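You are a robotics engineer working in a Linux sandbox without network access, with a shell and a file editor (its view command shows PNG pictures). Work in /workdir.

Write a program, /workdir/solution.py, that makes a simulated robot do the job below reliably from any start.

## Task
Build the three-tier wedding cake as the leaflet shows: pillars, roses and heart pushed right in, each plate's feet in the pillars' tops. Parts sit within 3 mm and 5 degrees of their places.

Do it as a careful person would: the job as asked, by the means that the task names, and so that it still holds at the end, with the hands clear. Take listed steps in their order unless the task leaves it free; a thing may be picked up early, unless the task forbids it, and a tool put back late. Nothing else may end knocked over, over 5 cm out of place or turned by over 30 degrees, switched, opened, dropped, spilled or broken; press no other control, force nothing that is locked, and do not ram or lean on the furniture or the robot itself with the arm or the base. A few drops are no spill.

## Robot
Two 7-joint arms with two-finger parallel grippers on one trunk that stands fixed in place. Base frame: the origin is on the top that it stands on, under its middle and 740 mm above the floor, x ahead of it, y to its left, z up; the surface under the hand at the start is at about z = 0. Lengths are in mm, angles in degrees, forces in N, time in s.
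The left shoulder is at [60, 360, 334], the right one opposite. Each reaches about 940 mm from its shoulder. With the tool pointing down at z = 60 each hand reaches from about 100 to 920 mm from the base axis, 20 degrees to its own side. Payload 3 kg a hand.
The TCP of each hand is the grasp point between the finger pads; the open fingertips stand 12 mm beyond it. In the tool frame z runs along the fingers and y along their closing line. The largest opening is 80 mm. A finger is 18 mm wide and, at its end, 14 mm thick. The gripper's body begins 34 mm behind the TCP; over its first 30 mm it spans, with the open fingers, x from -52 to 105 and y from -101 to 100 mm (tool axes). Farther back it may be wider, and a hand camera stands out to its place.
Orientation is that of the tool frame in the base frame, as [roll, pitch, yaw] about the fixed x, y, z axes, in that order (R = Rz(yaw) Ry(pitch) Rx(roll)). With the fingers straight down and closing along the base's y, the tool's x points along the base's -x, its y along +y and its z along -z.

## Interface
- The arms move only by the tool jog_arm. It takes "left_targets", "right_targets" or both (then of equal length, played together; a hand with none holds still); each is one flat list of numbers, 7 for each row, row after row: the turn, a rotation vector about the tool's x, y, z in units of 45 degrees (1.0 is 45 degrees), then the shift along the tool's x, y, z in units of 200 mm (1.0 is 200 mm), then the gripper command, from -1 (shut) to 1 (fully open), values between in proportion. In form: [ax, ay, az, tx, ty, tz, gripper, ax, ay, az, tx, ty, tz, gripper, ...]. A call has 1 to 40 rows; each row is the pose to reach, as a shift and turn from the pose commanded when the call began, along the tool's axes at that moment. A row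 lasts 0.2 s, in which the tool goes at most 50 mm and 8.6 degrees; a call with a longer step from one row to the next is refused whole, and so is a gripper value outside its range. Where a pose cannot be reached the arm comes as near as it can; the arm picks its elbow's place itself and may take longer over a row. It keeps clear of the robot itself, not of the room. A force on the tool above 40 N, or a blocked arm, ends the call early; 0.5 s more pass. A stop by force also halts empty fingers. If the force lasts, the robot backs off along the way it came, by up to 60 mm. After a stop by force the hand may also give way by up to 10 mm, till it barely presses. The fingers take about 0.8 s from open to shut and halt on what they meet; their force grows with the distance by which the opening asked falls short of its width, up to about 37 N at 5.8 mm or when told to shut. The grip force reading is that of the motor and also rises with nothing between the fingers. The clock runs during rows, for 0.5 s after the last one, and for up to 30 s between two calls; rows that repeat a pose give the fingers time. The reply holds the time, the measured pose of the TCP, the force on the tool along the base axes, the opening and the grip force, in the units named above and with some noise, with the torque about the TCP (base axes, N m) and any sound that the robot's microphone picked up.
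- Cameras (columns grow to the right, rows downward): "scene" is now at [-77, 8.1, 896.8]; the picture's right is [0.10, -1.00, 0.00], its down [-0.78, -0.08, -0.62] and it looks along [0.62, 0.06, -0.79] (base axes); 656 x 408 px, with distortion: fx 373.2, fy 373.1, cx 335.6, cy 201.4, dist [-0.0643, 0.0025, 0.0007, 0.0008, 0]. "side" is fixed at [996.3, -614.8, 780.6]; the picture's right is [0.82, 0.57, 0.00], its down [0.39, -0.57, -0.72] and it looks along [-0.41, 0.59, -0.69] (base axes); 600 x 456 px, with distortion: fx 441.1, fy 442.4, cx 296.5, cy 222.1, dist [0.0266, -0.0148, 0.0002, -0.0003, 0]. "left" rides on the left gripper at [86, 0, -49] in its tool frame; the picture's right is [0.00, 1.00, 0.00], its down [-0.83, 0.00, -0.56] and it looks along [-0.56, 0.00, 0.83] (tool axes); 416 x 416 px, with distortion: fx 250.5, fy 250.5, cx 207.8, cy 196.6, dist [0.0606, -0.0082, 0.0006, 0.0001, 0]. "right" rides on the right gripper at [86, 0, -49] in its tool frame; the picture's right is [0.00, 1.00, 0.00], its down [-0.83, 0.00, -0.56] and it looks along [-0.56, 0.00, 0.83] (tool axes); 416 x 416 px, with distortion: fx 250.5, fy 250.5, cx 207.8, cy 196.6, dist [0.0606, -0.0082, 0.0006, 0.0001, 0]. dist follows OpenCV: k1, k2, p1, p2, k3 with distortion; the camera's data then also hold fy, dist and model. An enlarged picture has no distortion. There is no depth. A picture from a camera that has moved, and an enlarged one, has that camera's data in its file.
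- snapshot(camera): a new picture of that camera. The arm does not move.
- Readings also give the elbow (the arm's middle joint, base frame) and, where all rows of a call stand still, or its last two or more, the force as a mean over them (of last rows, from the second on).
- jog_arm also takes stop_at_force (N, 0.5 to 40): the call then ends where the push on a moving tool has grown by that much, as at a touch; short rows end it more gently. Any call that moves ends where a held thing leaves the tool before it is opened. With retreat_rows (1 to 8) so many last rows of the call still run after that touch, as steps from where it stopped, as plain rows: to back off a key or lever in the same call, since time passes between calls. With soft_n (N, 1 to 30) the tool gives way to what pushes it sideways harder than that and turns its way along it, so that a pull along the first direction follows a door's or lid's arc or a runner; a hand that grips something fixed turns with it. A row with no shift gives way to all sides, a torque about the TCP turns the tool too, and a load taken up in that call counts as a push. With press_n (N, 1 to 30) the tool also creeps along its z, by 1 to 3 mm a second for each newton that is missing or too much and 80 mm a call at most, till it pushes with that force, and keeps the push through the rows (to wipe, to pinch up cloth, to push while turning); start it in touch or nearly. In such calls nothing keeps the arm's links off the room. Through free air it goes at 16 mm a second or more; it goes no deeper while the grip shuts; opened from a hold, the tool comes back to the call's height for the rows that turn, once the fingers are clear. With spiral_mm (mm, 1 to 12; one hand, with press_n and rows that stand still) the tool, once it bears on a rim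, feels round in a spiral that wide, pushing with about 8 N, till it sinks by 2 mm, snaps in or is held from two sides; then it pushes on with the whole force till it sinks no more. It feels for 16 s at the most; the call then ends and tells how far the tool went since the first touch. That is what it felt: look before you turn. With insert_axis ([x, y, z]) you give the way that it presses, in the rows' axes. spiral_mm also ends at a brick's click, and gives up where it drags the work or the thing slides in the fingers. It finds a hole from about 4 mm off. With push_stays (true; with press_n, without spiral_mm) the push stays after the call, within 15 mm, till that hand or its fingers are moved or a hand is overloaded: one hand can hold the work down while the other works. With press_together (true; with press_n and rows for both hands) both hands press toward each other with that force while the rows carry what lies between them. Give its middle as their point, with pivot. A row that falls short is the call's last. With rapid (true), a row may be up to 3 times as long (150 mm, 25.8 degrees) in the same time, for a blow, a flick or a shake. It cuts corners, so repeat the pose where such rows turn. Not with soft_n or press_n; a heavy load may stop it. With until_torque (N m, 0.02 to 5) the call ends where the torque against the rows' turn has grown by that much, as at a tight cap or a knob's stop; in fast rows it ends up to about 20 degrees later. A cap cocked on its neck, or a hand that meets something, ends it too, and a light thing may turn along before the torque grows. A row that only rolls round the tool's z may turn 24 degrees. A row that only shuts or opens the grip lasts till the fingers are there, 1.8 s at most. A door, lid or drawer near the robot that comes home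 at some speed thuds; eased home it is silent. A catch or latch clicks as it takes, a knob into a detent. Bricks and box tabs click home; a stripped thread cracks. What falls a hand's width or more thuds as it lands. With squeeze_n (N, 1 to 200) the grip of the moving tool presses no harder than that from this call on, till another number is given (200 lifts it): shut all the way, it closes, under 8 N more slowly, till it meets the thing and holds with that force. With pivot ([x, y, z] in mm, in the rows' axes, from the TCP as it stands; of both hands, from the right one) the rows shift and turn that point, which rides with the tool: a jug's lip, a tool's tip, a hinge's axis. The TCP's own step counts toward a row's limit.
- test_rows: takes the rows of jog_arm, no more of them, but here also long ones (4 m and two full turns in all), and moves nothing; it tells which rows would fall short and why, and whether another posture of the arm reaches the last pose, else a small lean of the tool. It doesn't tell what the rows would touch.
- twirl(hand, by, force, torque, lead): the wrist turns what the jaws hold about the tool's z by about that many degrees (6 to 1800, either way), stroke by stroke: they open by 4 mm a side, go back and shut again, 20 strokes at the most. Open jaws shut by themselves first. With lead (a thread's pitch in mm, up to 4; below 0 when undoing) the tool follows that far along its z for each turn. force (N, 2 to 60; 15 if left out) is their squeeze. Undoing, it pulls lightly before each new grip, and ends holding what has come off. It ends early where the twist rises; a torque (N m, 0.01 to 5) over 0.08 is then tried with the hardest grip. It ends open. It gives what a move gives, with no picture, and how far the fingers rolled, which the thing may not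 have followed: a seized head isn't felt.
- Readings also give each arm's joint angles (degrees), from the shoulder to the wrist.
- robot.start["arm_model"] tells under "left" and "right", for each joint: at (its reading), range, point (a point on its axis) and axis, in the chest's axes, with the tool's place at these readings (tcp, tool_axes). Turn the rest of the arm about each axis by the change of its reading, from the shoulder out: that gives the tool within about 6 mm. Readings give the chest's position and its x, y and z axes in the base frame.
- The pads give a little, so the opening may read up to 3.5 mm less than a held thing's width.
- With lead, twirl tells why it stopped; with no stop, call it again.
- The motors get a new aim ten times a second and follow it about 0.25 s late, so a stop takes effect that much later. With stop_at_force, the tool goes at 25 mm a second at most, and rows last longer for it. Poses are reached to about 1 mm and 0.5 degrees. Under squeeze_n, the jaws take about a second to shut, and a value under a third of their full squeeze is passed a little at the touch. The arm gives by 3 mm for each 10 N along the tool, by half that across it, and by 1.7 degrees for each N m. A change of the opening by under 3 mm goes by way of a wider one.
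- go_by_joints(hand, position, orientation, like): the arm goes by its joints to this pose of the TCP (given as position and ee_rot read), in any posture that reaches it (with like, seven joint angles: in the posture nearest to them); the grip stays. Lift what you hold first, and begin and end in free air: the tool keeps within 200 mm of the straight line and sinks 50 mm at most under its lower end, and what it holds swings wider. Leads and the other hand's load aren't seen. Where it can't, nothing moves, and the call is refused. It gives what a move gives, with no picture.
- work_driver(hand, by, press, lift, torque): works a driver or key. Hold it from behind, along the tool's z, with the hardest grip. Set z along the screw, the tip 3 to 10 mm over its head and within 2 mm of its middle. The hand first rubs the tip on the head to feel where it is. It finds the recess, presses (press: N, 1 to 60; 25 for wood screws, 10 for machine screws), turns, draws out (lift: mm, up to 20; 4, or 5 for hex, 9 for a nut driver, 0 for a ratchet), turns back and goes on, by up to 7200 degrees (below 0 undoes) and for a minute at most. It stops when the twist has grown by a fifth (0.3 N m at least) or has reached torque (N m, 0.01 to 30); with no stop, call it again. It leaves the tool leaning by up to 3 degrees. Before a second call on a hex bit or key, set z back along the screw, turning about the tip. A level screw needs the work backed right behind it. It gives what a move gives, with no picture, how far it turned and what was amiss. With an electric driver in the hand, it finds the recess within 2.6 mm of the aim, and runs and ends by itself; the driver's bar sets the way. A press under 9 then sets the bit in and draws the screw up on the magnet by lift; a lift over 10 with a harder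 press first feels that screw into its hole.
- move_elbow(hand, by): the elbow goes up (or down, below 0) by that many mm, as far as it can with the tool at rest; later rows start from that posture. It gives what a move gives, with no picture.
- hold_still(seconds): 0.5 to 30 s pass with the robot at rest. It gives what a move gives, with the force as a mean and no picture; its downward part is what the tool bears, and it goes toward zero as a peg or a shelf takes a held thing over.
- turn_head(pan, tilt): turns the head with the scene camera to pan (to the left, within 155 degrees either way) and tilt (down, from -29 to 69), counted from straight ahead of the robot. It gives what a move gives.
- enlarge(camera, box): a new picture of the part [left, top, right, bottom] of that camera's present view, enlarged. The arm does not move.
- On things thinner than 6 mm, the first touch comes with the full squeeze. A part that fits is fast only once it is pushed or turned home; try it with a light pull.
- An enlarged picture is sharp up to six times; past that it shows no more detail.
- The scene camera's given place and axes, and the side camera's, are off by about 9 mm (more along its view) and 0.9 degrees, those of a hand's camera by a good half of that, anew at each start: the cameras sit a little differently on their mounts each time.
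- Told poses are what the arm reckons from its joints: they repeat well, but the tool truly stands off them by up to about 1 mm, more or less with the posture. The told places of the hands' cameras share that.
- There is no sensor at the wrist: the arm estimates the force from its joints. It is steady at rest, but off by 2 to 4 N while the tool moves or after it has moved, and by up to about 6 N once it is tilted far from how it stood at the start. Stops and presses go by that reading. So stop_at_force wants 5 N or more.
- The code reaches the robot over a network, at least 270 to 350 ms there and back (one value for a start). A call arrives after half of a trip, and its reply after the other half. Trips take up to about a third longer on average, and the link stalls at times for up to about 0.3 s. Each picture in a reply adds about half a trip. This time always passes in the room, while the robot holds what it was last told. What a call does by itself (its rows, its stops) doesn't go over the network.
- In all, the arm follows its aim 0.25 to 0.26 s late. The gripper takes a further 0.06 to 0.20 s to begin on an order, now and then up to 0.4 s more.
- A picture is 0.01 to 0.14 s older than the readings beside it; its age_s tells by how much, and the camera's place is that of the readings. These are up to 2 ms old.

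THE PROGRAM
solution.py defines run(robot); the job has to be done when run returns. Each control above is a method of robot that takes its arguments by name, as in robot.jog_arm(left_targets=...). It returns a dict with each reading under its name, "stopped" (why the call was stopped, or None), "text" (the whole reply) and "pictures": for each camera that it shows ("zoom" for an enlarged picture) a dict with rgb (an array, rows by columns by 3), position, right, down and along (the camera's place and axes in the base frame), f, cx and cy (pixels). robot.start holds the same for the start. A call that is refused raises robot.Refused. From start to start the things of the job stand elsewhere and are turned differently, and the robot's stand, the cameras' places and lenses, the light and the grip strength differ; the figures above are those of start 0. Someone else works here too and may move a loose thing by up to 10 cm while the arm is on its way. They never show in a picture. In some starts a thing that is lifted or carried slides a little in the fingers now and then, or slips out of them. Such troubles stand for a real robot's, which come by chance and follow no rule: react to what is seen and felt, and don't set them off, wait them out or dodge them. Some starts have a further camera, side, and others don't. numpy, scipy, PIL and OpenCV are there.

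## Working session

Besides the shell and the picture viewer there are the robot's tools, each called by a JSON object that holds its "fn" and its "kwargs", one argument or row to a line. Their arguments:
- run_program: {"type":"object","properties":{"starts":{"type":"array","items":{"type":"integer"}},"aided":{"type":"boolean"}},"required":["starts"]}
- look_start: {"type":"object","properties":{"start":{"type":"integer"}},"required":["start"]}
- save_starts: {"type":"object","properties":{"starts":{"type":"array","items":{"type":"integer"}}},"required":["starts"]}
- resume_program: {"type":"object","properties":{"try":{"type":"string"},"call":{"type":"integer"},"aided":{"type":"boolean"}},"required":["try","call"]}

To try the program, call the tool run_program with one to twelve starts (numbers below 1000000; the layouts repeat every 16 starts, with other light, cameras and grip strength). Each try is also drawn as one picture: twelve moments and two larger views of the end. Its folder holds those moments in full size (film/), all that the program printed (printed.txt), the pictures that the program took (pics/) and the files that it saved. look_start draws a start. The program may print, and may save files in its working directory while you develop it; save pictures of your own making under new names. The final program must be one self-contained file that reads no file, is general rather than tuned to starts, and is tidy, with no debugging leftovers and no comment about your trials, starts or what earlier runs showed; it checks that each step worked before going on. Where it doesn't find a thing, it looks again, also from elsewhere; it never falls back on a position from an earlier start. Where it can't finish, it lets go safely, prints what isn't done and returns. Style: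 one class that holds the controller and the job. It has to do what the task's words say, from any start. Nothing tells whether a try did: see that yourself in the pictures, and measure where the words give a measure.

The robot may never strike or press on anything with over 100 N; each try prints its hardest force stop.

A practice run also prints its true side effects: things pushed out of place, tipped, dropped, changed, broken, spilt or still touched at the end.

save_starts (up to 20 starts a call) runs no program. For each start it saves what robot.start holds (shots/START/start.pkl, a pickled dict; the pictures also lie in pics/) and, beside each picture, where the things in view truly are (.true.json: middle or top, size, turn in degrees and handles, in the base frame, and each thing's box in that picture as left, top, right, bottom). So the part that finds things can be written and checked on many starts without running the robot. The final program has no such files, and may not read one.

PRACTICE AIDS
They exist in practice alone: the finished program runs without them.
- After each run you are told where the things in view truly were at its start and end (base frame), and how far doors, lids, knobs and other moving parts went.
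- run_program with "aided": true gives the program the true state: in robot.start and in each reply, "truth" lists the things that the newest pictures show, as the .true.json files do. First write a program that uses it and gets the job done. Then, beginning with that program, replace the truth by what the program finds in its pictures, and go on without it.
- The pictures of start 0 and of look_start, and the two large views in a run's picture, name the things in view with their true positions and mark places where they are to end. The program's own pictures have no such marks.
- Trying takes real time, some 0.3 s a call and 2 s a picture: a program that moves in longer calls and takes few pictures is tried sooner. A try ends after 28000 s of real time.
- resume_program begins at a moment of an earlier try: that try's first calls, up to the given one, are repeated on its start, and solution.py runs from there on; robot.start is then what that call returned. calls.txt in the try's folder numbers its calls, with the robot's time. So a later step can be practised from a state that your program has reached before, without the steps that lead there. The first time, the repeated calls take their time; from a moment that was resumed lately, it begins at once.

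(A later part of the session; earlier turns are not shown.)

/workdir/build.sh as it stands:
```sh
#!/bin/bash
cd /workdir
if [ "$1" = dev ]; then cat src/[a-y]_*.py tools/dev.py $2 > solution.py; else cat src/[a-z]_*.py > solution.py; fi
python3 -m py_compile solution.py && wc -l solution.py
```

{"fn": "resume_program", "kwargs": {
  "try": "048_start300003",
  "call": 246
}}

```text
start 300003: the program ran to its end; ended at 734 s after 78 calls; force stops 0; side effects: none; picture: runs/051_start300003/film.png
truly, at the start (base frame, mm): middle cake tier middle [506.0, 318.0, 62.0], turned 68.0 degrees; top cake tier middle [545.0, -232.0, 57.0], turned 62.0 degrees; heart topper middle [699.0, 470.0, 60.0], turned 92.0 degrees; tall white pillar middle [701.0, -292.0, 56.0], turned 107.0 degrees; short gold pillar middle [758.0, -274.0, 53.0], turned 107.0 degrees; sugar rose middle [707.0, 278.0, 47.0], turned 92.0 degrees; tall white pillar middle [683.0, -231.0, 56.0], turned 107.0 degrees; short gold pillar middle [740.0, -214.0, 53.0], turned 107.0 degrees; sugar rose middle [704.0, 342.0, 47.0], turned 92.0 degrees; tall white pillar middle [665.0, -171.0, 56.0], turned 107.0 degrees; short gold pillar middle [692.0, -113.0, 37.0], turned 119.0 degrees; sugar rose middle [701.0, 406.0, 47.0], turned 92.0 degrees; bottom cake tier middle [615.0, 50.0, 44.0], turned 90.0 degrees; wedding cake leaflet middle [347.0, -290.0, 133.0], turned 93.0 degrees; wide wooden riser middle [506.0, 318.0, 18.0], turned 68.0 degrees; narrow wooden riser middle [545.0, -232.0, 18.0], turned 62.0 degrees
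truly, at the end (base frame, mm): middle cake tier middle [615.0, 50.0, 174.0], turned 91.0 degrees; top cake tier middle [545.0, -232.0, 57.0], turned 62.0 degrees; heart topper middle [702.0, 471.0, 60.0], turned 92.0 degrees; tall white pillar middle [639.0, 9.0, 100.0], turned 137.0 degrees; short gold pillar middle [758.0, -274.0, 53.0], turned 107.0 degrees; sugar rose middle [694.0, 50.0, 91.0], turned 77.0 degrees; tall white pillar middle [638.0, 92.0, 100.0], turned 122.0 degrees; short gold pillar middle [740.0, -214.0, 53.0], turned 107.0 degrees; sugar rose middle [575.0, 119.0, 91.0], turned 77.0 degrees; tall white pillar middle [567.0, 50.0, 100.0], turned 121.0 degrees; short gold pillar middle [692.0, -113.0, 37.0], turned 119.0 degrees; sugar rose middle [575.0, -18.0, 91.0], turned 62.0 degrees; wedding cake leaflet middle [347.0, -290.0, 133.0], turned 93.0 degrees
Setback: the hands met something beside the middle tier
```

```bash
cd /workdir && grep -E "CRADLE|SETBACK|ADD|sag|located|STOP" runs/051_start300003/trace.txt | cut -c1-200; ./build.sh; cmp solution.py keep/final_v5.py && echo same
```

```text
532/40 #12  located [506.1 318.5  95. ] t0.0 y157.5
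532/47 #12 CRADLE [(30, 0, 25, 11), (30, 0, -154, 8)]
562/70 #21   . jog l 8 [589.2 357.5  47.6] t150.9 y25.5 lag [13.25  0.9 ] F [ 2.4 -0.9 -3. ] gap 59.90 0.00 STOP stopped in row 6 (left hand): the force on the tool changed by as much as was asked; th
562/70 #21   . jog r 8 [423.6 278.8  42.1] t150.0 y-154.5 lag [7.76 0.05] F [ 1.5 -1.6 -1.4] gap 59.60 0.00 STOP stopped in row 6 (left hand): the force on the tool changed by as much as was asked; th
566/73 #23 SETBACK the hands met something beside the middle tier
588/94 #30 ADD middle tier [506.6 319.3  95. ] t0.0 y180.0 
588/96 #31 ADD flower block [705.5 375.3  22. ] t0.0 y91.7 
603/109 #35 ADD short pillar [ 691.5 -113.5   -0. ] t0.0 y0.0 
612/121 #39 ADD short pillar [ 692.5 -113.    -0.3] t0.0 y0.0 
639/141 #46  located [506.  318.5  95. ] t0.0 y157.6
639/146 #46 CRADLE [(30, 0, 55, 7), (30, 0, -124, 11)]
681/184 #60   photo 16 left ['mount_middle', 'sags', 'sag']
681/184 #60  sag left 0.8/1.0/1.0 []
681/186 #61   photo 17 right ['mount_middle', 'sags', 'sag']
681/186 #61  sag right 0.5/0.8/0.5 []
692/203 #64   photo 18 left ['mount_middle', 'sags', 'sag']
692/203 #64  sag left 1.8/2.0/1.8 []
692/204 #65   photo 19 right ['mount_middle', 'sags', 'sag']
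692/204 #65  sag right 0.8/0.8/0.8 []
707/226 #69   photo 20 left ['mount_middle', 'sags', 'sag']
707/226 #69  sag left -1.2/-1.0/-1.0 []
707/227 #70   photo 21 right ['mount_middle', 'sags', 'sag']
707/227 #70  sag right -0.8/-0.8/-0.8 []
710/229 #71 ADD middle tier [615.3  49.7 207. ] t0.0 y179.9 
728/249 #77  located [615.2  49.9 207. ] t0.0 y-179.3
1821 solution.py
same
```

{"fn": "run_program", "kwargs": {
  "starts": [300003,300005]
}}

```text
start 300003: the program ran to its end; ended at 730 s after 366 calls; force stops 0; side effects: none; picture: runs/052_start300003/film.png
truly, at the start (base frame, mm): middle cake tier middle [506.0, 318.0, 62.0], turned 68.0 degrees; top cake tier middle [545.0, -232.0, 57.0], turned 62.0 degrees; heart topper middle [699.0, 470.0, 60.0], turned 92.0 degrees; tall white pillar middle [701.0, -292.0, 56.0], turned 107.0 degrees; short gold pillar middle [758.0, -274.0, 53.0], turned 107.0 degrees; sugar rose middle [707.0, 278.0, 47.0], turned 92.0 degrees; tall white pillar middle [683.0, -231.0, 56.0], turned 107.0 degrees; short gold pillar middle [740.0, -214.0, 53.0], turned 107.0 degrees; sugar rose middle [704.0, 342.0, 47.0], turned 92.0 degrees; tall white pillar middle [665.0, -171.0, 56.0], turned 107.0 degrees; short gold pillar middle [692.0, -113.0, 37.0], turned 119.0 degrees; sugar rose middle [701.0, 406.0, 47.0], turned 92.0 degrees; bottom cake tier middle [615.0, 50.0, 44.0], turned 90.0 degrees; wedding cake leaflet middle [347.0, -290.0, 133.0], turned 93.0 degrees; wide wooden riser middle [506.0, 318.0, 18.0], turned 68.0 degrees; narrow wooden riser middle [545.0, -232.0, 18.0], turned 62.0 degrees
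truly, at the end (base frame, mm): middle cake tier middle [615.0, 50.0, 174.0], turned 91.0 degrees; top cake tier middle [615.0, 50.0, 273.0], turned 91.0 degrees; heart topper middle [615.0, 50.0, 317.0], turned 90.0 degrees; tall white pillar middle [639.0, 92.0, 100.0], turned 151.0 degrees; short gold pillar middle [631.0, 78.0, 216.0], turned 138.0 degrees; sugar rose middle [694.0, 50.0, 91.0], turned 78.0 degrees; tall white pillar middle [567.0, 50.0, 100.0], turned 137.0 degrees; short gold pillar middle [631.0, 23.0, 216.0], turned 122.0 degrees; sugar rose middle [575.0, -18.0, 91.0], turned 62.0 degrees; tall white pillar middle [639.0, 9.0, 100.0], turned 121.0 degrees; short gold pillar middle [584.0, 49.0, 216.0], turned 179.0 degrees; sugar rose middle [575.0, 119.0, 91.0], turned 62.0 degrees; wedding cake leaflet middle [347.0, -290.0, 133.0], turned 93.0 degrees
The cake is built.

start 300005: the program ran to its end; ended at 735 s after 351 calls; force stops 0; side effects: none; picture: runs/052_start300005/film.png
truly, at the start (base frame, mm): middle cake tier middle [566.0, 319.0, 62.0], turned 83.0 degrees; top cake tier middle [588.0, -172.0, 57.0], turned 82.0 degrees; heart topper middle [705.0, 456.0, 60.0], turned 99.0 degrees; tall white pillar middle [721.0, -282.0, 56.0], turned 95.0 degrees; short gold pillar middle [781.0, -276.0, 53.0], turned 95.0 degrees; sugar rose middle [734.0, 266.0, 47.0], turned 99.0 degrees; tall white pillar middle [715.0, -219.0, 56.0], turned 95.0 degrees; short gold pillar middle [775.0, -213.0, 53.0], turned 95.0 degrees; sugar rose middle [724.0, 329.0, 47.0], turned 99.0 degrees; tall white pillar middle [709.0, -156.0, 56.0], turned 95.0 degrees; short gold pillar middle [769.0, -151.0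, 53.0], turned 95.0 degrees; sugar rose middle [715.0, 392.0, 47.0], turned 99.0 degrees; wedding cake leaflet middle [328.0, -146.0, 133.0], turned 93.0 degrees; narrow wooden riser middle [588.0, -172.0, 18.0], turned 82.0 degrees; pillar block middle [745.0, -216.0, 22.0], turned 95.0 degrees
truly, at the end (base frame, mm): middle cake tier middle [614.0, 51.0, 174.0], turned 91.0 degrees; top cake tier middle [615.0, 50.0, 273.0], turned 91.0 degrees; heart topper middle [615.0, 51.0, 317.0], turned 90.0 degrees; tall white pillar middle [639.0, 92.0, 100.0], turned 125.0 degrees; short gold pillar middle [630.0, 78.0, 216.0], turned 126.0 degrees; sugar rose middle [575.0, 119.0, 91.0], turned 75.0 degrees; tall white pillar middle [639.0, 9.0, 100.0], turned 109.0 degrees; short gold pillar middle [583.0, 50.0, 216.0], turned 81.0 degrees; sugar rose middle [694.0, 51.0, 91.0], turned 84.0 degrees; tall white pillar middle [567.0, 50.0, 100.0], turned 128.0 degrees; short gold pillar middle [631.0, 23.0, 216.0], turned 107.0 degrees; sugar rose middle [576.0, -19.0, 91.0], turned 44.0 degrees
The cake is built.
```

{"fn": "run_program", "kwargs": {
  "starts": [400003,400005,400009,400007,400011,400012]
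}}

```text
start 400003: the program ran to its end; ended at 742 s after 365 calls; force stops 0; side effects: none; picture: runs/053_start400003/film.png
truly, at the start (base frame, mm): middle cake tier middle [506.0, 318.0, 62.0], turned 68.0 degrees; top cake tier middle [545.0, -232.0, 57.0], turned 62.0 degrees; heart topper middle [699.0, 470.0, 60.0], turned 92.0 degrees; tall white pillar middle [701.0, -292.0, 56.0], turned 107.0 degrees; short gold pillar middle [758.0, -274.0, 53.0], turned 107.0 degrees; sugar rose middle [707.0, 278.0, 47.0], turned 92.0 degrees; tall white pillar middle [683.0, -231.0, 56.0], turned 107.0 degrees; short gold pillar middle [740.0, -214.0, 53.0], turned 107.0 degrees; sugar rose middle [704.0, 342.0, 47.0], turned 92.0 degrees; tall white pillar middle [665.0, -171.0, 56.0], turned 107.0 degrees; short gold pillar middle [692.0, -113.0, 37.0], turned 119.0 degrees; sugar rose middle [701.0, 406.0, 47.0], turned 92.0 degrees; narrow wooden riser middle [545.0, -232.0, 18.0], turned 62.0 degrees; wedding cake leaflet middle [347.0, -290.0, 133.0], turned 93.0 degrees; pillar block middle [711.0, -223.0, 22.0], turned 107.0 degrees; bottom cake tier middle [615.0, 50.0, 44.0], turned 90.0 degrees
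truly, at the end (base frame, mm): middle cake tier middle [614.0, 50.0, 174.0], turned 91.0 degrees; top cake tier middle [613.0, 50.0, 273.0], turned 91.0 degrees; heart topper middle [613.0, 50.0, 317.0], turned 90.0 degrees; tall white pillar middle [639.0, 9.0, 100.0], turned 137.0 degrees; short gold pillar middle [629.0, 78.0, 216.0], turned 144.0 degrees; sugar rose middle [575.0, 118.0, 91.0], turned 76.0 degrees; tall white pillar middle [638.0, 92.0, 100.0], turned 137.0 degrees; short gold pillar middle [629.0, 23.0, 216.0], turned 120.0 degrees; sugar rose middle [694.0, 50.0, 91.0], turned 78.0 degrees; tall white pillar middle [566.0, 50.0, 100.0], turned 121.0 degrees; short gold pillar middle [581.0, 49.0, 216.0], turned -178.0 degrees; sugar rose middle [576.0, -18.0, 91.0], turned 48.0 degrees; wedding cake leaflet middle [347.0, -290.0, 133.0], turned 93.0 degrees
The cake is built.

start 400005: the program ran to its end; ended at 729 s after 353 calls; force stops 0; side effects: none; picture: runs/053_start400005/film.png
truly, at the start (base frame, mm): middle cake tier middle [566.0, 319.0, 62.0], turned 83.0 degrees; top cake tier middle [588.0, -172.0, 57.0], turned 82.0 degrees; heart topper middle [705.0, 456.0, 60.0], turned 99.0 degrees; tall white pillar middle [721.0, -282.0, 56.0], turned 95.0 degrees; short gold pillar middle [781.0, -276.0, 53.0], turned 95.0 degrees; sugar rose middle [734.0, 266.0, 47.0], turned 99.0 degrees; tall white pillar middle [715.0, -219.0, 56.0], turned 95.0 degrees; short gold pillar middle [775.0, -213.0, 53.0], turned 95.0 degrees; sugar rose middle [724.0, 329.0, 47.0], turned 99.0 degrees; tall white pillar middle [709.0, -156.0, 56.0], turned 95.0 degrees; short gold pillar middle [769.0, -151.0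, 53.0], turned 95.0 degrees; sugar rose middle [715.0, 392.0, 47.0], turned 99.0 degrees; bottom cake tier middle [615.0, 50.0, 44.0], turned 90.0 degrees; wedding cake leaflet middle [328.0, -146.0, 133.0], turned 93.0 degrees; narrow wooden riser middle [588.0, -172.0, 18.0], turned 82.0 degrees; wide wooden riser middle [566.0, 319.0, 18.0], turned 83.0 degrees
truly, at the end (base frame, mm): middle cake tier middle [615.0, 50.0, 174.0], turned 90.0 degrees; top cake tier middle [616.0, 51.0, 273.0], turned 89.0 degrees; heart topper middle [616.0, 50.0, 317.0], turned 90.0 degrees; tall white pillar middle [639.0, 91.0, 100.0], turned 125.0 degrees; short gold pillar middle [632.0, 78.0, 216.0], turned 119.0 degrees; sugar rose middle [694.0, 50.0, 91.0], turned 84.0 degrees; tall white pillar middle [639.0, 8.0, 100.0], turned 109.0 degrees; short gold pillar middle [584.0, 51.0, 216.0], turned 77.0 degrees; sugar rose middle [576.0, -19.0, 91.0], turned 69.0 degrees; tall white pillar middle [567.0, 50.0, 100.0], turned 112.0 degrees; short gold pillar middle [631.0, 23.0, 216.0], turned 107.0 degrees; sugar rose middle [576.0, 119.0, 91.0], turned 68.0 degrees
The cake is built.

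start 400009: the program ran to its end; ended at 871 s after 408 calls; force stops 0; side effects: none; picture: runs/053_start400009/film.png
truly, at the start (base frame, mm): middle cake tier middle [456.0, 402.0, 62.0], turned 83.0 degrees; top cake tier middle [542.0, -102.0, 57.0], turned 93.0 degrees; heart topper middle [773.0, 517.0, 60.0], turned 73.0 degrees; tall white pillar middle [668.0, -250.0, 56.0], turned 93.0 degrees; short gold pillar middle [728.0, -247.0, 53.0], turned 93.0 degrees; sugar rose middle [717.0, 334.0, 47.0], turned 73.0 degrees; tall white pillar middle [664.0, -187.0, 56.0], turned 93.0 degrees; short gold pillar middle [724.0, -184.0, 53.0], turned 93.0 degrees; sugar rose middle [735.0, 395.0, 47.0], turned 73.0 degrees; tall white pillar middle [661.0, -124.0, 56.0], turned 93.0 degrees; short gold pillar middle [721.0, -121.0, 53.0], turned 93.0 degrees; sugar rose middle [754.0, 456.0, 47.0], turned 73.0 degrees; bottom cake tier middle [615.0, 150.0, 44.0], turned 90.0 degrees; pillar block middle [694.0, -186.0, 22.0], turned 93.0 degrees; narrow wooden riser middle [542.0, -102.0, 18.0], turned 93.0 degrees; wide wooden riser middle [456.0, 402.0, 18.0], turned 83.0 degrees
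truly, at the end (base frame, mm): middle cake tier middle [615.0, 150.0, 174.0], turned 89.0 degrees; top cake tier middle [615.0, 150.0, 273.0], turned 88.0 degrees; heart topper middle [615.0, 150.0, 317.0], turned 90.0 degrees; tall white pillar middle [639.0, 191.0, 100.0], turned 121.0 degrees; short gold pillar middle [632.0, 178.0, 216.0], turned 120.0 degrees; sugar rose middle [694.0, 150.0, 91.0], turned 73.0 degrees; tall white pillar middle [567.0, 151.0, 100.0], turned 124.0 degrees; short gold pillar middle [583.0, 151.0, 216.0], turned 74.0 degrees; sugar rose middle [575.0, 82.0, 91.0], turned 42.0 degrees; tall white pillar middle [638.0, 109.0, 100.0], turned 109.0 degrees; short gold pillar middle [630.0, 122.0, 216.0], turned 104.0 degrees; sugar rose middle [575.0, 218.0, 91.0], turned 44.0 degrees; wide wooden riser middle [455.0, 400.0, 18.0], turned 83.0 degrees
Setback: the middle tier did not come up between the hands
Setback: the middle tier did not come up between the hands
The cake is built.

start 400007: the program ran to its end; ended at 726 s after 357 calls; force stops 0; side effects: none; picture: runs/053_start400007/film.png
truly, at the start (base frame, mm): middle cake tier middle [485.0, 344.0, 62.0], turned 117.0 degrees; top cake tier middle [562.0, -177.0, 57.0], turned 74.0 degrees; heart topper middle [717.0, 446.0, 60.0], turned 109.0 degrees; tall white pillar middle [730.0, -338.0, 56.0], turned 104.0 degrees; short gold pillar middle [788.0, -323.0, 53.0], turned 104.0 degrees; sugar rose middle [779.0, 264.0, 47.0], turned 109.0 degrees; tall white pillar middle [715.0, -277.0, 56.0], turned 104.0 degrees; short gold pillar middle [773.0, -262.0, 53.0], turned 104.0 degrees; sugar rose middle [758.0, 325.0, 47.0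], turned 109.0 degrees; tall white pillar middle [699.0, -216.0, 56.0], turned 104.0 degrees; short gold pillar middle [735.0, -102.0, 37.0], turned -166.0 degrees; sugar rose middle [738.0, 385.0, 47.0], turned 109.0 degrees; wedding cake leaflet middle [319.0, -296.0, 133.0], turned 90.0 degrees; narrow wooden riser middle [562.0, -177.0, 18.0], turned 74.0 degrees; bottom cake tier middle [615.0, 50.0, 44.0], turned 90.0 degrees; pillar block middle [744.0, -269.0, 22.0], turned 104.0 degrees
truly, at the end (base frame, mm): middle cake tier middle [615.0, 50.0, 174.0], turned 91.0 degrees; top cake tier middle [615.0, 50.0, 273.0], turned 91.0 degrees; heart topper middle [615.0, 50.0, 317.0], turned 90.0 degrees; tall white pillar middle [639.0, 9.0, 100.0], turned 134.0 degrees; short gold pillar middle [631.0, 23.0, 216.0], turned 135.0 degrees; sugar rose middle [576.0, 118.0, 91.0], turned 94.0 degrees; tall white pillar middle [639.0, 92.0, 100.0], turned 149.0 degrees; short gold pillar middle [631.0, 78.0, 216.0], turned 135.0 degrees; sugar rose middle [575.0, -19.0, 91.0], turned 78.0 degrees; tall white pillar middle [567.0, 50.0, 100.0], turned 134.0 degrees; short gold pillar middle [583.0, 49.0, 216.0], turned -90.0 degrees; sugar rose middle [694.0, 51.0, 91.0], turned 93.0 degrees; wedding cake leaflet middle [319.0, -296.0, 133.0], turned 90.0 degrees
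The cake is built.

start 400011: the program ran to its end; ended at 706 s after 359 calls; force stops 0; side effects: none; picture: runs/053_start400011/film.png
truly, at the start (base frame, mm): middle cake tier middle [516.0, 309.0, 62.0], turned 68.0 degrees; top cake tier middle [560.0, -247.0, 57.0], turned 82.0 degrees; heart topper middle [755.0, 444.0, 60.0], turned 83.0 degrees; tall white pillar middle [662.0, -324.0, 56.0], turned 90.0 degrees; short gold pillar middle [722.0, -324.0, 53.0], turned 90.0 degrees; sugar rose middle [733.0, 254.0, 47.0], turned 83.0 degrees; tall white pillar middle [662.0, -261.0, 56.0], turned 90.0 degrees; short gold pillar middle [722.0, -261.0, 53.0], turned 90.0 degrees; sugar rose middle [740.0, 317.0, 47.0], turned 83.0 degrees; tall white pillar middle [662.0, -198.0, 56.0], turned 90.0 degrees; short gold pillar middle [722.0, -198.0, 53.0], turned 90.0 degrees; sugar rose middle [747.0, 381.0, 47.0], turned 83.0 degrees; bottom cake tier middle [615.0, 50.0, 44.0], turned 90.0 degrees; wide wooden riser middle [516.0, 309.0, 18.0], turned 68.0 degrees; wedding cake leaflet middle [308.0, -213.0, 133.0], turned 101.0 degrees; narrow wooden riser middle [560.0, -247.0, 18.0], turned 82.0 degrees
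truly, at the end (base frame, mm): middle cake tier middle [615.0, 50.0, 174.0], turned 91.0 degrees; top cake tier middle [615.0, 50.0, 273.0], turned 91.0 degrees; heart topper middle [615.0, 50.0, 317.0], turned 91.0 degrees; tall white pillar middle [639.0, 9.0, 100.0], turned 120.0 degrees; short gold pillar middle [630.0, 78.0, 216.0], turned 121.0 degrees; sugar rose middle [694.0, 50.0, 91.0], turned 69.0 degrees; tall white pillar middle [639.0, 92.0, 100.0], turned 119.0 degrees; short gold pillar middle [631.0, 23.0, 216.0], turned 106.0 degrees; sugar rose middle [576.0, -18.0, 91.0], turned 53.0 degrees; tall white pillar middle [567.0, 50.0, 100.0], turned 120.0 degrees; short gold pillar middle [583.0, 49.0, 216.0], turned 93.0 degrees; sugar rose middle [576.0, 118.0, 91.0], turned 54.0 degrees
The cake is built.

start 400012: the program ran to its end; ended at 712 s after 359 calls; force stops 0; side effects: none; picture: runs/053_start400012/film.png
truly, at the start (base frame, mm): middle cake tier middle [521.0, 244.0, 62.0], turned 89.0 degrees; top cake tier middle [577.0, -229.0, 57.0], turned 105.0 degrees; heart topper middle [736.0, 381.0, 60.0], turned 103.0 degrees; tall white pillar middle [689.0, -335.0, 56.0], turned 87.0 degrees; short gold pillar middle [720.0, -384.0, 37.0], turned -70.0 degrees; sugar rose middle [779.0, 194.0, 47.0], turned 103.0 degrees; tall white pillar middle [693.0, -272.0, 56.0], turned 87.0 degrees; short gold pillar middle [753.0, -275.0, 53.0], turned 87.0 degrees; sugar rose middle [765.0, 256.0, 47.0], turned 103.0 degrees; tall white pillar middle [697.0, -209.0, 56.0], turned 87.0 degrees; short gold pillar middle [757.0, -212.0, 53.0], turned 87.0 degrees; sugar rose middle [750.0, 318.0, 47.0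], turned 103.0 degrees; narrow wooden riser middle [577.0, -229.0, 18.0], turned 105.0 degrees; pillar block middle [723.0, -273.0, 22.0], turned 87.0 degrees; bottom cake tier middle [615.0, 0.0, 44.0], turned 90.0 degrees; wedding cake leaflet middle [345.0, -254.0, 133.0], turned 96.0 degrees
truly, at the end (base frame, mm): middle cake tier middle [615.0, 0.0, 174.0], turned 91.0 degrees; top cake tier middle [615.0, 0.0, 273.0], turned 90.0 degrees; heart topper middle [615.0, 0.0, 317.0], turned 90.0 degrees; tall white pillar middle [640.0, -41.0, 100.0], turned 117.0 degrees; short gold pillar middle [583.0, 0.0, 216.0], turned 6.0 degrees; sugar rose middle [576.0, -69.0, 91.0], turned 73.0 degrees; tall white pillar middle [639.0, 41.0, 100.0], turned 116.0 degrees; short gold pillar middle [632.0, -27.0, 216.0], turned 118.0 degrees; sugar rose middle [694.0, 0.0, 91.0], turned 88.0 degrees; tall white pillar middle [567.0, 0.0, 100.0], turned 116.0 degrees; short gold pillar middle [631.0, 28.0, 216.0], turned 99.0 degrees; sugar rose middle [576.0, 68.0, 91.0], turned 73.0 degrees; wedding cake leaflet middle [345.0, -254.0, 133.0], turned 96.0 degrees
The cake is built.
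```

{"fn": "run_program", "kwargs": {
  "starts": [400013,400015,500000,500002,500004,500008]
}}

```text
start 400013: the program ran to its end; ended at 715 s after 357 calls; force stops 0; side effects: none; picture: runs/054_start400013/film.png
truly, at the start (base frame, mm): middle cake tier middle [458.0, 263.0, 62.0], turned 60.0 degrees; top cake tier middle [575.0, -278.0, 57.0], turned 100.0 degrees; heart topper middle [732.0, 401.0, 60.0], turned 90.0 degrees; tall white pillar middle [699.0, -313.0, 56.0], turned 73.0 degrees; short gold pillar middle [757.0, -330.0, 53.0], turned 73.0 degrees; sugar rose middle [732.0, 209.0, 47.0], turned 90.0 degrees; tall white pillar middle [718.0, -252.0, 56.0], turned 73.0 degrees; short gold pillar middle [775.0, -270.0, 53.0], turned 73.0 degrees; sugar rose middle [732.0, 273.0, 47.0], turned 90.0 degrees; tall white pillar middle [736.0, -192.0, 56.0], turned 73.0 degrees; short gold pillar middle [793.0, -210.0, 53.0], turned 73.0 degrees; sugar rose middle [732.0, 337.0, 47.0], turned 90.0 degrees; wedding cake leaflet middle [335.0, -253.0, 133.0], turned 100.0 degrees; narrow wooden riser middle [575.0, -278.0, 18.0], turned 100.0 degrees; bottom cake tier middle [615.0, 0.0, 44.0], turned 90.0 degrees; pillar block middle [746.0, -261.0, 22.0], turned 73.0 degrees
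truly, at the end (base frame, mm): middle cake tier middle [616.0, 0.0, 174.0], turned 90.0 degrees; top cake tier middle [616.0, 0.0, 273.0], turned 91.0 degrees; heart topper middle [615.0, 0.0, 317.0], turned 90.0 degrees; tall white pillar middle [639.0, 41.0, 100.0], turned 104.0 degrees; short gold pillar middle [632.0, 27.0, 216.0], turned 106.0 degrees; sugar rose middle [575.0, -69.0, 91.0], turned 60.0 degrees; tall white pillar middle [639.0, -42.0, 100.0], turned 91.0 degrees; short gold pillar middle [632.0, -27.0, 216.0], turned 102.0 degrees; sugar rose middle [694.0, 0.0, 91.0], turned 75.0 degrees; tall white pillar middle [567.0, 0.0, 100.0], turned 106.0 degrees; short gold pillar middle [584.0, 0.0, 216.0], turned 65.0 degrees; sugar rose middle [576.0, 68.0, 91.0], turned 60.0 degrees; wedding cake leaflet middle [335.0, -253.0, 133.0], turned 100.0 degrees
The cake is built.

start 400015: the program ran to its end; ended at 767 s after 366 calls; force stops 1, the hardest at 40 N; side effects: none; picture: runs/054_start400015/film.png
truly, at the start (base frame, mm): middle cake tier middle [591.0, 292.0, 62.0], turned 93.0 degrees; top cake tier middle [545.0, -185.0, 57.0], turned 76.0 degrees; heart topper middle [794.0, 409.0, 60.0], turned 93.0 degrees; tall white pillar middle [706.0, -306.0, 56.0], turned 106.0 degrees; short gold pillar middle [750.0, -407.0, 13.0], turned -6.0 degrees; sugar rose middle [803.0, 217.0, 47.0], turned 93.0 degrees; tall white pillar middle [689.0, -245.0, 56.0], turned 106.0 degrees; short gold pillar middle [747.0, -229.0, 53.0], turned 106.0 degrees; sugar rose middle [800.0, 281.0, 47.0], turned 93.0 degrees; tall white pillar middle [672.0, -185.0, 56.0], turned 106.0 degrees; short gold pillar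 middle [729.0, -168.0, 53.0], turned 106.0 degrees; sugar rose middle [797.0, 345.0, 47.0], turned 93.0 degrees; bottom cake tier middle [615.0, 50.0, 44.0], turned 90.0 degrees; pillar block middle [718.0, -237.0, 22.0], turned 106.0 degrees; narrow wooden riser middle [545.0, -185.0, 18.0], turned 76.0 degrees; wedding cake leaflet middle [312.0, -283.0, 133.0], turned 78.0 degrees
truly, at the end (base frame, mm): middle cake tier middle [614.0, 50.0, 174.0], turned 89.0 degrees; top cake tier middle [614.0, 50.0, 273.0], turned 89.0 degrees; heart topper middle [614.0, 50.0, 317.0], turned 89.0 degrees; tall white pillar middle [638.0, 8.0, 100.0], turned 134.0 degrees; short gold pillar middle [582.0, 50.0, 216.0], turned 150.0 degrees; sugar rose middle [575.0, -18.0, 91.0], turned 3.0 degrees; tall white pillar middle [639.0, 92.0, 100.0], turned 150.0 degrees; short gold pillar middle [630.0, 77.0, 216.0], turned 120.0 degrees; sugar rose middle [576.0, 118.0, 91.0], turned 75.0 degrees; tall white pillar middle [567.0, 51.0, 100.0], turned 141.0 degrees; short gold pillar middle [629.0, 23.0, 216.0], turned 121.0 degrees; sugar rose middle [694.0, 50.0, 91.0], turned 78.0 degrees; wedding cake leaflet middle [312.0, -284.0, 133.0], turned 78.0 degrees
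Setback: the right hand did not get where it should
The cake is built.

start 500000: the program ran to its end; ended at 787 s after 393 calls; force stops 0; side effects: none; picture: runs/054_start500000/film.png
truly, at the start (base frame, mm): middle cake tier middle [501.0, 390.0, 62.0], turned 110.0 degrees; top cake tier middle [517.0, -131.0, 57.0], turned 102.0 degrees; heart topper middle [695.0, 487.0, 60.0], turned 92.0 degrees; tall white pillar middle [733.0, -332.0, 13.0], turned -105.0 degrees; short gold pillar middle [807.0, -311.0, 37.0], turned -36.0 degrees; sugar rose middle [701.0, 295.0, 47.0], turned 92.0 degrees; tall white pillar middle [722.0, -202.0, 56.0], turned 82.0 degrees; short gold pillar middle [782.0, -210.0, 53.0], turned 82.0 degrees; sugar rose middle [699.0, 359.0, 47.0], turned 92.0 degrees; tall white pillar middle [731.0, -140.0, 56.0], turned 82.0 degrees; short gold pillar middle [790.0, -148.0, 53.0], turned 82.0 degrees; sugar rose middle [697.0, 423.0, 47.0], turned 92.0 degrees; bottom cake tier middle [615.0, 100.0, 44.0], turned 90.0 degrees; flower block middle [698.0, 391.0, 22.0], turned 92.0 degrees; narrow wooden riser middle [517.0, -131.0, 18.0], turned 102.0 degrees
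truly, at the end (base frame, mm): middle cake tier middle [614.0, 100.0, 174.0], turned 90.0 degrees; top cake tier middle [615.0, 101.0, 273.0], turned 90.0 degrees; heart topper middle [615.0, 101.0, 317.0], turned 90.0 degrees; tall white pillar middle [567.0, 100.0, 100.0], turned 75.0 degrees; short gold pillar middle [583.0, 100.0, 216.0], turned 9.0 degrees; sugar rose middle [576.0, 169.0, 91.0], turned 91.0 degrees; tall white pillar middle [639.0, 142.0, 100.0], turned 111.0 degrees; short gold pillar middle [630.0, 73.0, 216.0], turned 97.0 degrees; sugar rose middle [576.0, 32.0, 91.0], turned 61.0 degrees; tall white pillar middle [639.0, 59.0, 100.0], turned 91.0 degrees; short gold pillar middle [630.0, 128.0, 216.0], turned 98.0 degrees; sugar rose middle [694.0, 100.0, 91.0], turned 77.0 degrees
The cake is built.

start 500002: the program ran to its end; ended at 792 s after 385 calls; force stops 0; side effects: none; picture: runs/054_start500002/film.png
truly, at the start (base frame, mm): middle cake tier middle [496.0, 309.0, 62.0], turned 96.0 degrees; top cake tier middle [524.0, -166.0, 57.0], turned 97.0 degrees; heart topper middle [739.0, 471.0, 60.0], turned 102.0 degrees; tall white pillar middle [750.0, -355.0, 13.0], turned 62.0 degrees; short gold pillar middle [721.0, -272.0, 53.0], turned 69.0 degrees; sugar rose middle [779.0, 283.0, 47.0], turned 102.0 degrees; tall white pillar middle [687.0, -192.0, 56.0], turned 69.0 degrees; short gold pillar middle [743.0, -213.0, 53.0], turned 69.0 degrees; sugar rose middle [766.0, 345.0, 47.0], turned 102.0 degrees; tall white pillar middle [709.0, -133.0, 56.0], turned 69.0 degrees; short gold pillar middle [765.0, -155.0, 53.0], turned 69.0 degrees; sugar rose middle [752.0, 408.0, 47.0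], turned 102.0 degrees; wedding cake leaflet middle [340.0, -152.0, 133.0], turned 92.0 degrees; narrow wooden riser middle [524.0, -166.0, 18.0], turned 97.0 degrees; pillar block middle [715.0, -203.0, 22.0], turned 69.0 degrees; bottom cake tier middle [615.0, 50.0, 44.0], turned 90.0 degrees
truly, at the end (base frame, mm): middle cake tier middle [614.0, 49.0, 174.0], turned 91.0 degrees; top cake tier middle [615.0, 49.0, 273.0], turned 90.0 degrees; heart topper middle [615.0, 50.0, 317.0], turned 90.0 degrees; tall white pillar middle [567.0, 50.0, 100.0], turned 124.0 degrees; short gold pillar middle [630.0, 77.0, 216.0], turned 86.0 degrees; sugar rose middle [694.0, 50.0, 91.0], turned 88.0 degrees; tall white pillar middle [638.0, 92.0, 100.0], turned 85.0 degrees; short gold pillar middle [583.0, 49.0, 216.0], turned 70.0 degrees; sugar rose middle [576.0, 118.0, 91.0], turned 73.0 degrees; tall white pillar middle [639.0, 9.0, 100.0], turned 84.0 degrees; short gold pillar middle [630.0, 22.0, 216.0], turned 98.0 degrees; sugar rose middle [576.0, -19.0, 91.0], turned 57.0 degrees
The cake is built.

start 500004: the program ran to its end; ended at 824 s after 390 calls; force stops 0; side effects: none; picture: runs/054_start500004/film.png
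truly, at the start (base frame, mm): middle cake tier middle [519.0, 349.0, 62.0], turned 124.0 degrees; top cake tier middle [578.0, -197.0, 57.0], turned 90.0 degrees; heart topper middle [701.0, 541.0, 60.0], turned 98.0 degrees; tall white pillar middle [738.0, -289.0, 13.0], turned 91.0 degrees; short gold pillar middle [787.0, -323.0, 37.0], turned 114.0 degrees; sugar rose middle [727.0, 351.0, 47.0], turned 98.0 degrees; tall white pillar middle [727.0, -162.0, 56.0], turned 103.0 degrees; short gold pillar middle [785.0, -149.0, 53.0], turned 103.0 degrees; sugar rose middle [719.0, 414.0, 47.0], turned 98.0 degrees; tall white pillar middle [713.0, -101.0, 56.0], turned 103.0 degrees; short gold pillar middle [772.0, -88.0, 53.0], turned 103.0 degrees; sugar rose middle [710.0, 478.0, 47.0], turned 98.0 degrees; wedding cake leaflet middle [362.0, -259.0, 133.0], turned 91.0 degrees; narrow wooden riser middle [578.0, -197.0, 18.0], turned 90.0 degrees; wide wooden riser middle [519.0, 349.0, 18.0], turned 124.0 degrees; pillar block middle [756.0, -156.0, 22.0], turned 103.0 degrees
truly, at the end (base frame, mm): middle cake tier middle [615.0, 101.0, 174.0], turned 90.0 degrees; top cake tier middle [615.0, 102.0, 273.0], turned 91.0 degrees; heart topper middle [615.0, 102.0, 317.0], turned 90.0 degrees; tall white pillar middle [567.0, 100.0, 100.0], turned 124.0 degrees; short gold pillar middle [583.0, 101.0, 216.0], turned 116.0 degrees; sugar rose middle [576.0, 168.0, 91.0], turned 83.0 degrees; tall white pillar middle [639.0, 59.0, 100.0], turned 130.0 degrees; short gold pillar middle [631.0, 129.0, 216.0], turned 118.0 degrees; sugar rose middle [694.0, 100.0, 91.0], turned 83.0 degrees; tall white pillar middle [639.0, 142.0, 100.0], turned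 132.0 degrees; short gold pillar middle [630.0, 74.0, 216.0], turned 118.0 degrees; sugar rose middle [576.0, 31.0, 91.0], turned 53.0 degrees; wedding cake leaflet middle [362.0, -259.0, 133.0], turned 91.0 degrees
The cake is built.

start 500008: the program ran to its end; ended at 945 s after 428 calls; force stops 0; side effects: none; picture: runs/054_start500008/film.png
truly, at the start (base frame, mm): middle cake tier middle [496.0, 347.0, 62.0], turned 116.0 degrees; top cake tier middle [513.0, -114.0, 57.0], turned 81.0 degrees; heart topper middle [731.0, 495.0, 60.0], turned 87.0 degrees; tall white pillar middle [671.0, -212.0, 56.0], turned 76.0 degrees; short gold pillar middle [736.0, -294.0, 37.0], turned 122.0 degrees; sugar rose middle [722.0, 303.0, 47.0], turned 87.0 degrees; tall white pillar middle [686.0, -151.0, 56.0], turned 76.0 degrees; short gold pillar middle [744.0, -166.0, 53.0], turned 76.0 degrees; sugar rose middle [725.0, 367.0, 47.0], turned 87.0 degrees; tall white pillar middle [702.0, -90.0, 56.0], turned 76.0 degrees; short gold pillar middle [734.0, 23.0, 13.0], turned 161.0 degrees; sugar rose middle [728.0, 431.0, 47.0], turned 87.0 degrees; bottom cake tier middle [615.0, 100.0, 44.0], turned 90.0 degrees; flower block middle [727.0, 399.0, 22.0], turned 87.0 degrees; pillar block middle [715.0, -159.0, 22.0], turned 76.0 degrees; narrow wooden riser middle [513.0, -114.0, 18.0], turned 81.0 degrees
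truly, at the end (base frame, mm): middle cake tier middle [615.0, 100.0, 174.0], turned 90.0 degrees; top cake tier middle [615.0, 101.0, 273.0], turned 90.0 degrees; heart topper middle [615.0, 101.0, 317.0], turned 90.0 degrees; tall white pillar middle [640.0, 142.0, 100.0], turned 105.0 degrees; short gold pillar middle [631.0, 73.0, 216.0], turned 151.0 degrees; sugar rose middle [575.0, 168.0, 91.0], turned 73.0 degrees; tall white pillar middle [639.0, 59.0, 100.0], turned 90.0 degrees; short gold pillar middle [632.0, 128.0, 216.0], turned 90.0 degrees; sugar rose middle [694.0, 100.0, 91.0], turned 58.0 degrees; tall white pillar middle [567.0, 100.0, 100.0], turned 91.0 degrees; short gold pillar middle [584.0, 101.0, 216.0], turned -78.0 degrees; sugar rose middle [576.0, 31.0, 91.0], turned 42.0 degrees
Setback: there is no room to take the short pillar this way
The cake is built.
```

```bash
cd /workdir; cp -r src keep/src_v5; awk '{printf "%s:%s:%s ", $1,$2,substr($4,1,3)}' runs/054_start400015/calls.txt | fold -w 220; grep -n -i "stop" runs/054_start400015/calls.txt | head; ls runs/054_start400015/film
```

```text
1:4.0:jog 2:4.3:enl 3:8.6:jog 4:10.3:go_ 5:19.3:jog 6:21.7:jog 7:22.1:enl 8:25.3:jog 9:25.8:enl 10:29.1:jog 11:29.4:enl 12:32.2:jog 13:32.6:enl 14:35.6:jog 15:36.0:enl 16:42.5:jog 17:44.4:go_ 18:50.7:jog 19:51.1:enl 20:5
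4.0:jog 21:54.3:enl 22:57.8:jog 23:58.2:enl 24:61.4:jog 25:61.8:enl 26:64.2:jog 27:64.6:enl 28:70.5:jog 29:72.4:go_ 30:76.9:jog 31:77.3:enl 32:78.6:enl 33:79.4:enl 34:80.2:enl 35:81.3:enl 36:82.0:enl 37:83.6:enl 38:84.2:
enl 39:84.8:enl 40:89.2:jog 41:89.6:enl 42:90.5:enl 43:91.5:enl 44:92.4:enl 45:93.0:enl 46:93.7:enl 47:94.9:enl 48:97.6:jog 49:98.1:enl 50:99.2:enl 51:103.7:jog 52:104.0:enl 53:108.8:jog 54:109.2:enl 55:117.0:jog 56:118.
3:jog 57:118.7:enl 58:120.4:jog 59:120.9:enl 60:122.5:jog 61:124.9:jog 62:127.4:jog 63:128.8:hol 64:131.8:jog 65:135.9:jog 66:139.7:jog 67:141.4:go_ 68:142.7:jog 69:143.1:enl 70:143.6:enl 71:145.9:jog 72:146.4:enl 73:146
.9:enl 74:151.3:jog 75:152.7:jog 76:154.4:jog 77:154.8:enl 78:155.3:enl 79:162.0:jog 80:163.3:jog 81:163.6:enl 82:165.3:jog 83:165.8:enl 84:167.4:jog 85:169.5:jog 86:171.9:jog 87:173.3:hol 88:176.2:jog 89:179.7:jog 90:18
2.1:go_ 91:183.5:jog 92:184.8:hol 93:191.2:jog 94:192.7:jog 95:197.6:jog 96:198.9:jog 97:199.2:enl 98:199.8:enl 99:202.1:jog 100:202.4:enl 101:203.0:enl 102:207.6:jog 103:208.9:jog 104:210.7:jog 105:211.1:enl 106:211.6:e
nl 107:218.0:jog 108:219.3:jog 109:219.7:enl 110:221.5:jog 111:221.9:enl 112:223.6:jog 113:225.6:jog 114:228.1:jog 115:229.5:hol 116:232.4:jog 117:234.7:jog 118:237.6:jog 119:238.9:jog 120:239.3:enl 121:239.8:enl 122:242
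.2:jog 123:242.5:enl 124:243.1:enl 125:247.6:jog 126:249.4:jog 127:251.5:jog 128:251.9:enl 129:252.4:enl 130:255.7:jog 131:256.1:enl 132:257.9:jog 133:258.3:enl 134:259.8:jog 135:261.9:jog 136:264.5:jog 137:265.9:hol 138
:269.4:jog 139:272.1:jog 140:275.8:jog 141:277.2:jog 142:277.6:enl 143:278.1:enl 144:280.6:jog 145:281.0:enl 146:281.6:enl 147:286.6:jog 148:287.9:jog 149:289.8:jog 150:290.1:enl 151:290.7:enl 152:298.0:jog 153:298.4:enl
 154:300.1:jog 155:300.5:enl 156:302.0:jog 157:304.4:jog 158:307.0:jog 159:308.6:hol 160:312.1:jog 161:314.1:jog 162:317.6:jog 163:319.1:jog 164:319.4:enl 165:320.0:enl 166:322.6:jog 167:322.9:enl 168:323.4:enl 169:328.6
:jog 170:329.9:jog 171:331.7:jog 172:332.1:enl 173:332.6:enl 174:336.3:jog 175:336.6:enl 176:338.4:jog 177:338.9:enl 178:340.5:jog 179:342.5:jog 180:345.2:jog 181:346.6:hol 182:350.2:jog 183:352.3:jog 184:355.6:jog 185:3
57.1:jog 186:357.5:enl 187:358.0:enl 188:360.5:jog 189:360.9:enl 190:361.4:enl 191:366.6:jog 192:368.0:jog 193:370.0:jog 194:370.4:enl 195:371.0:enl 196:376.5:jog 197:377.7:jog 198:382.7:jog 199:384.6:go_ 200:385.0:enl 2
01:392.7:jog 202:394.6:go_ 203:398.2:jog 204:398.6:enl 205:412.7:jog 206:414.2:jog 207:422.0:jog 208:423.5:jog 209:423.9:enl 210:424.4:enl 211:426.1:jog 212:428.6:jog 213:430.5:jog 214:434.1:jog 215:439.4:jog 216:443.9:j
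og 217:444.2:enl 218:453.3:jog 219:453.7:enl 220:457.0:jog 221:465.4:jog 222:467.5:jog 223:467.9:enl 224:470.1:jog 225:476.7:jog 226:479.2:jog 227:481.6:go_ 228:482.1:enl 229:487.3:jog 230:489.2:go_ 231:493.4:jog 232:493
.8:enl 233:502.5:jog 234:503.8:jog 235:504.2:enl 236:505.9:jog 237:506.3:enl 238:507.9:jog 239:510.0:jog 240:512.6:jog 241:513.9:hol 242:517.3:jog 243:520.3:jog 244:521.9:go_ 245:525.9:jog 246:526.2:enl 247:526.8:enl 248
:529.4:jog 249:529.7:enl 250:530.3:enl 251:534.9:jog 252:536.4:jog 253:538.3:jog 254:538.6:enl 255:539.1:enl 256:542.8:jog 257:544.2:jog 258:544.6:enl 259:546.3:jog 260:546.7:enl 261:548.3:jog 262:550.5:jog 263:553.3:jog
 264:554.6:hol 265:557.8:jog 266:560.1:jog 267:563.4:jog 268:563.8:enl 269:564.3:enl 270:566.7:jog 271:567.0:enl 272:567.6:enl 273:572.1:jog 274:573.5:jog 275:575.4:jog 276:575.8:enl 277:576.4:enl 278:582.4:jog 279:584.8
:go_ 280:586.2:jog 281:586.6:enl 282:588.4:jog 283:588.8:enl 284:590.4:jog 285:592.7:jog 286:595.4:jog 287:596.8:hol 288:600.0:jog 289:602.9:jog 290:611.0:jog 291:612.7:jog 292:613.1:enl 293:613.6:enl 294:616.1:jog 295:6
16.5:enl 296:617.0:enl 297:622.7:jog 298:624.0:hol 299:626.5:jog 300:628.4:jog 301:628.7:enl 302:629.4:enl 303:638.7:jog 304:640.4:go_ 305:643.9:jog 306:645.9:go_ 307:647.4:jog 308:647.7:enl 309:654.4:jog 310:656.3:go_ 3
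11:659.8:jog 312:660.2:enl 313:662.3:jog 314:662.7:enl 315:664.4:jog 316:664.8:enl 317:666.4:jog 318:668.6:jog 319:671.2:jog 320:672.6:hol 321:673.9:hol 322:675.3:hol 323:677.3:jog 324:682.8:jog 325:686.5:jog 326:687.8:j
og 327:688.1:enl 328:688.6:enl 329:690.9:jog 330:691.3:enl 331:691.8:enl 332:693.6:jog 333:695.7:jog 334:697.0:jog 335:698.9:jog 336:700.9:jog 337:701.3:enl 338:706.1:jog 339:709.5:jog 340:709.8:enl 341:714.5:jog 342:714
.9:enl 343:716.7:jog 344:717.1:enl 345:718.7:jog 346:721.0:jog 347:724.2:jog 348:725.6:hol 349:728.6:jog 350:734.0:jog 351:736.0:go_ 352:740.2:jog 353:740.6:enl 354:741.1:enl 355:743.6:jog 356:743.9:enl 357:744.5:enl 358
:748.9:jog 359:750.3:jog 360:752.1:jog 361:752.5:enl 362:753.1:enl 363:758.0:jog 364:759.6:go_ 365:764.9:jog 366:767.1:go_ 00_0s.png
01_32s.png
02_77s.png
03_104s.png
04_132s.png
05_193s.png
06_242s.png
07_336s.png
08_422s.png
09_520s.png
10_721s.png
11_767s.png
```

View /workdir/runs/054_start400015/film.png

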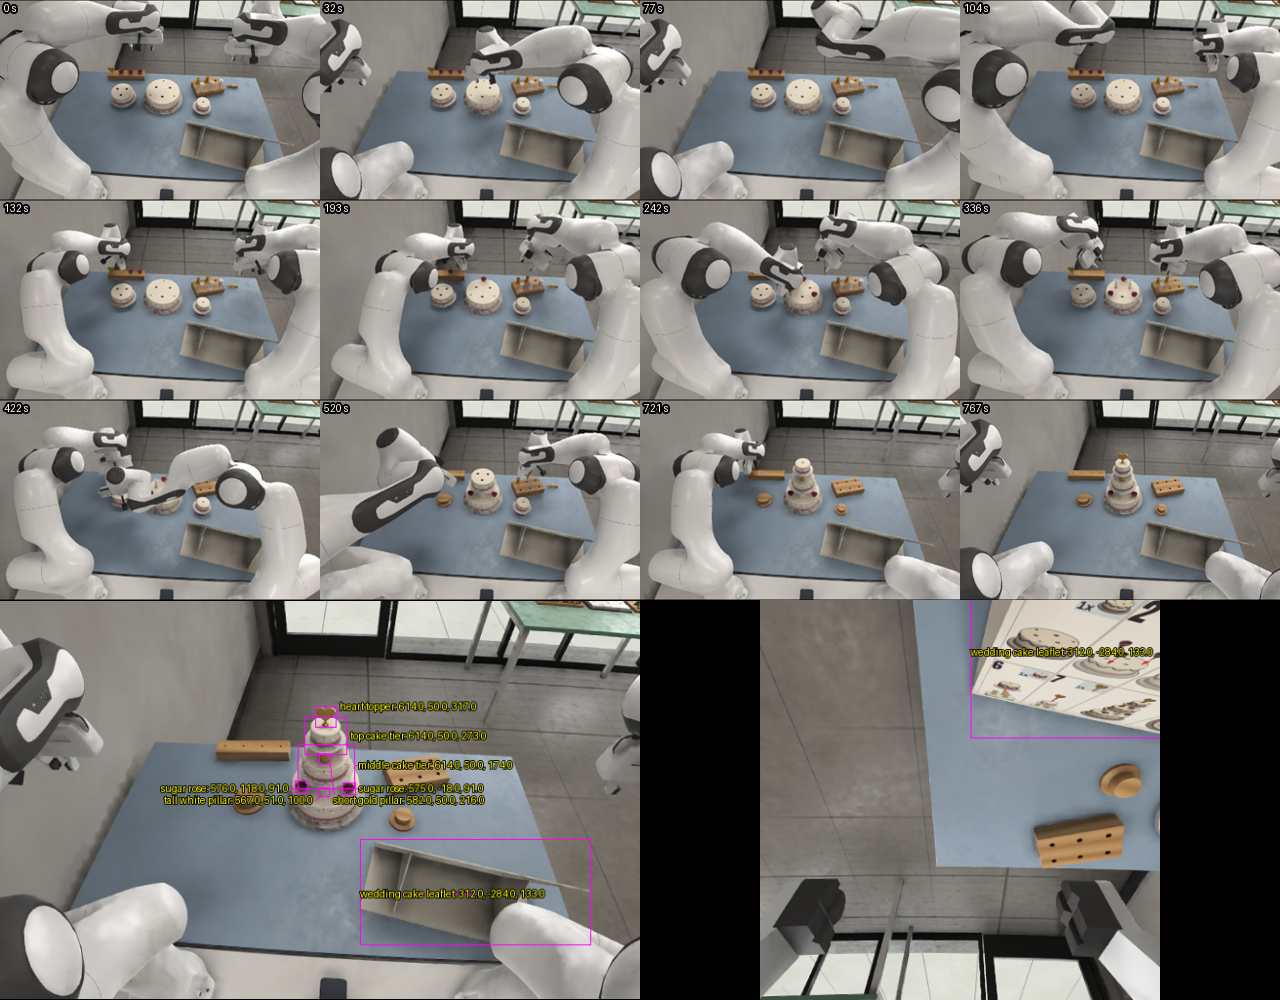

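```bash
cd /workdir && cat > solution.py <<'E'
def run(robot):
    print(robot.start["text"][:1800])
    for c in ("scene","right","left"):
        robot.snapshot(camera=c)
    try: robot.snapshot(camera="side")
    except Exception as e: print(e)
E
```

```text
(no output)
```

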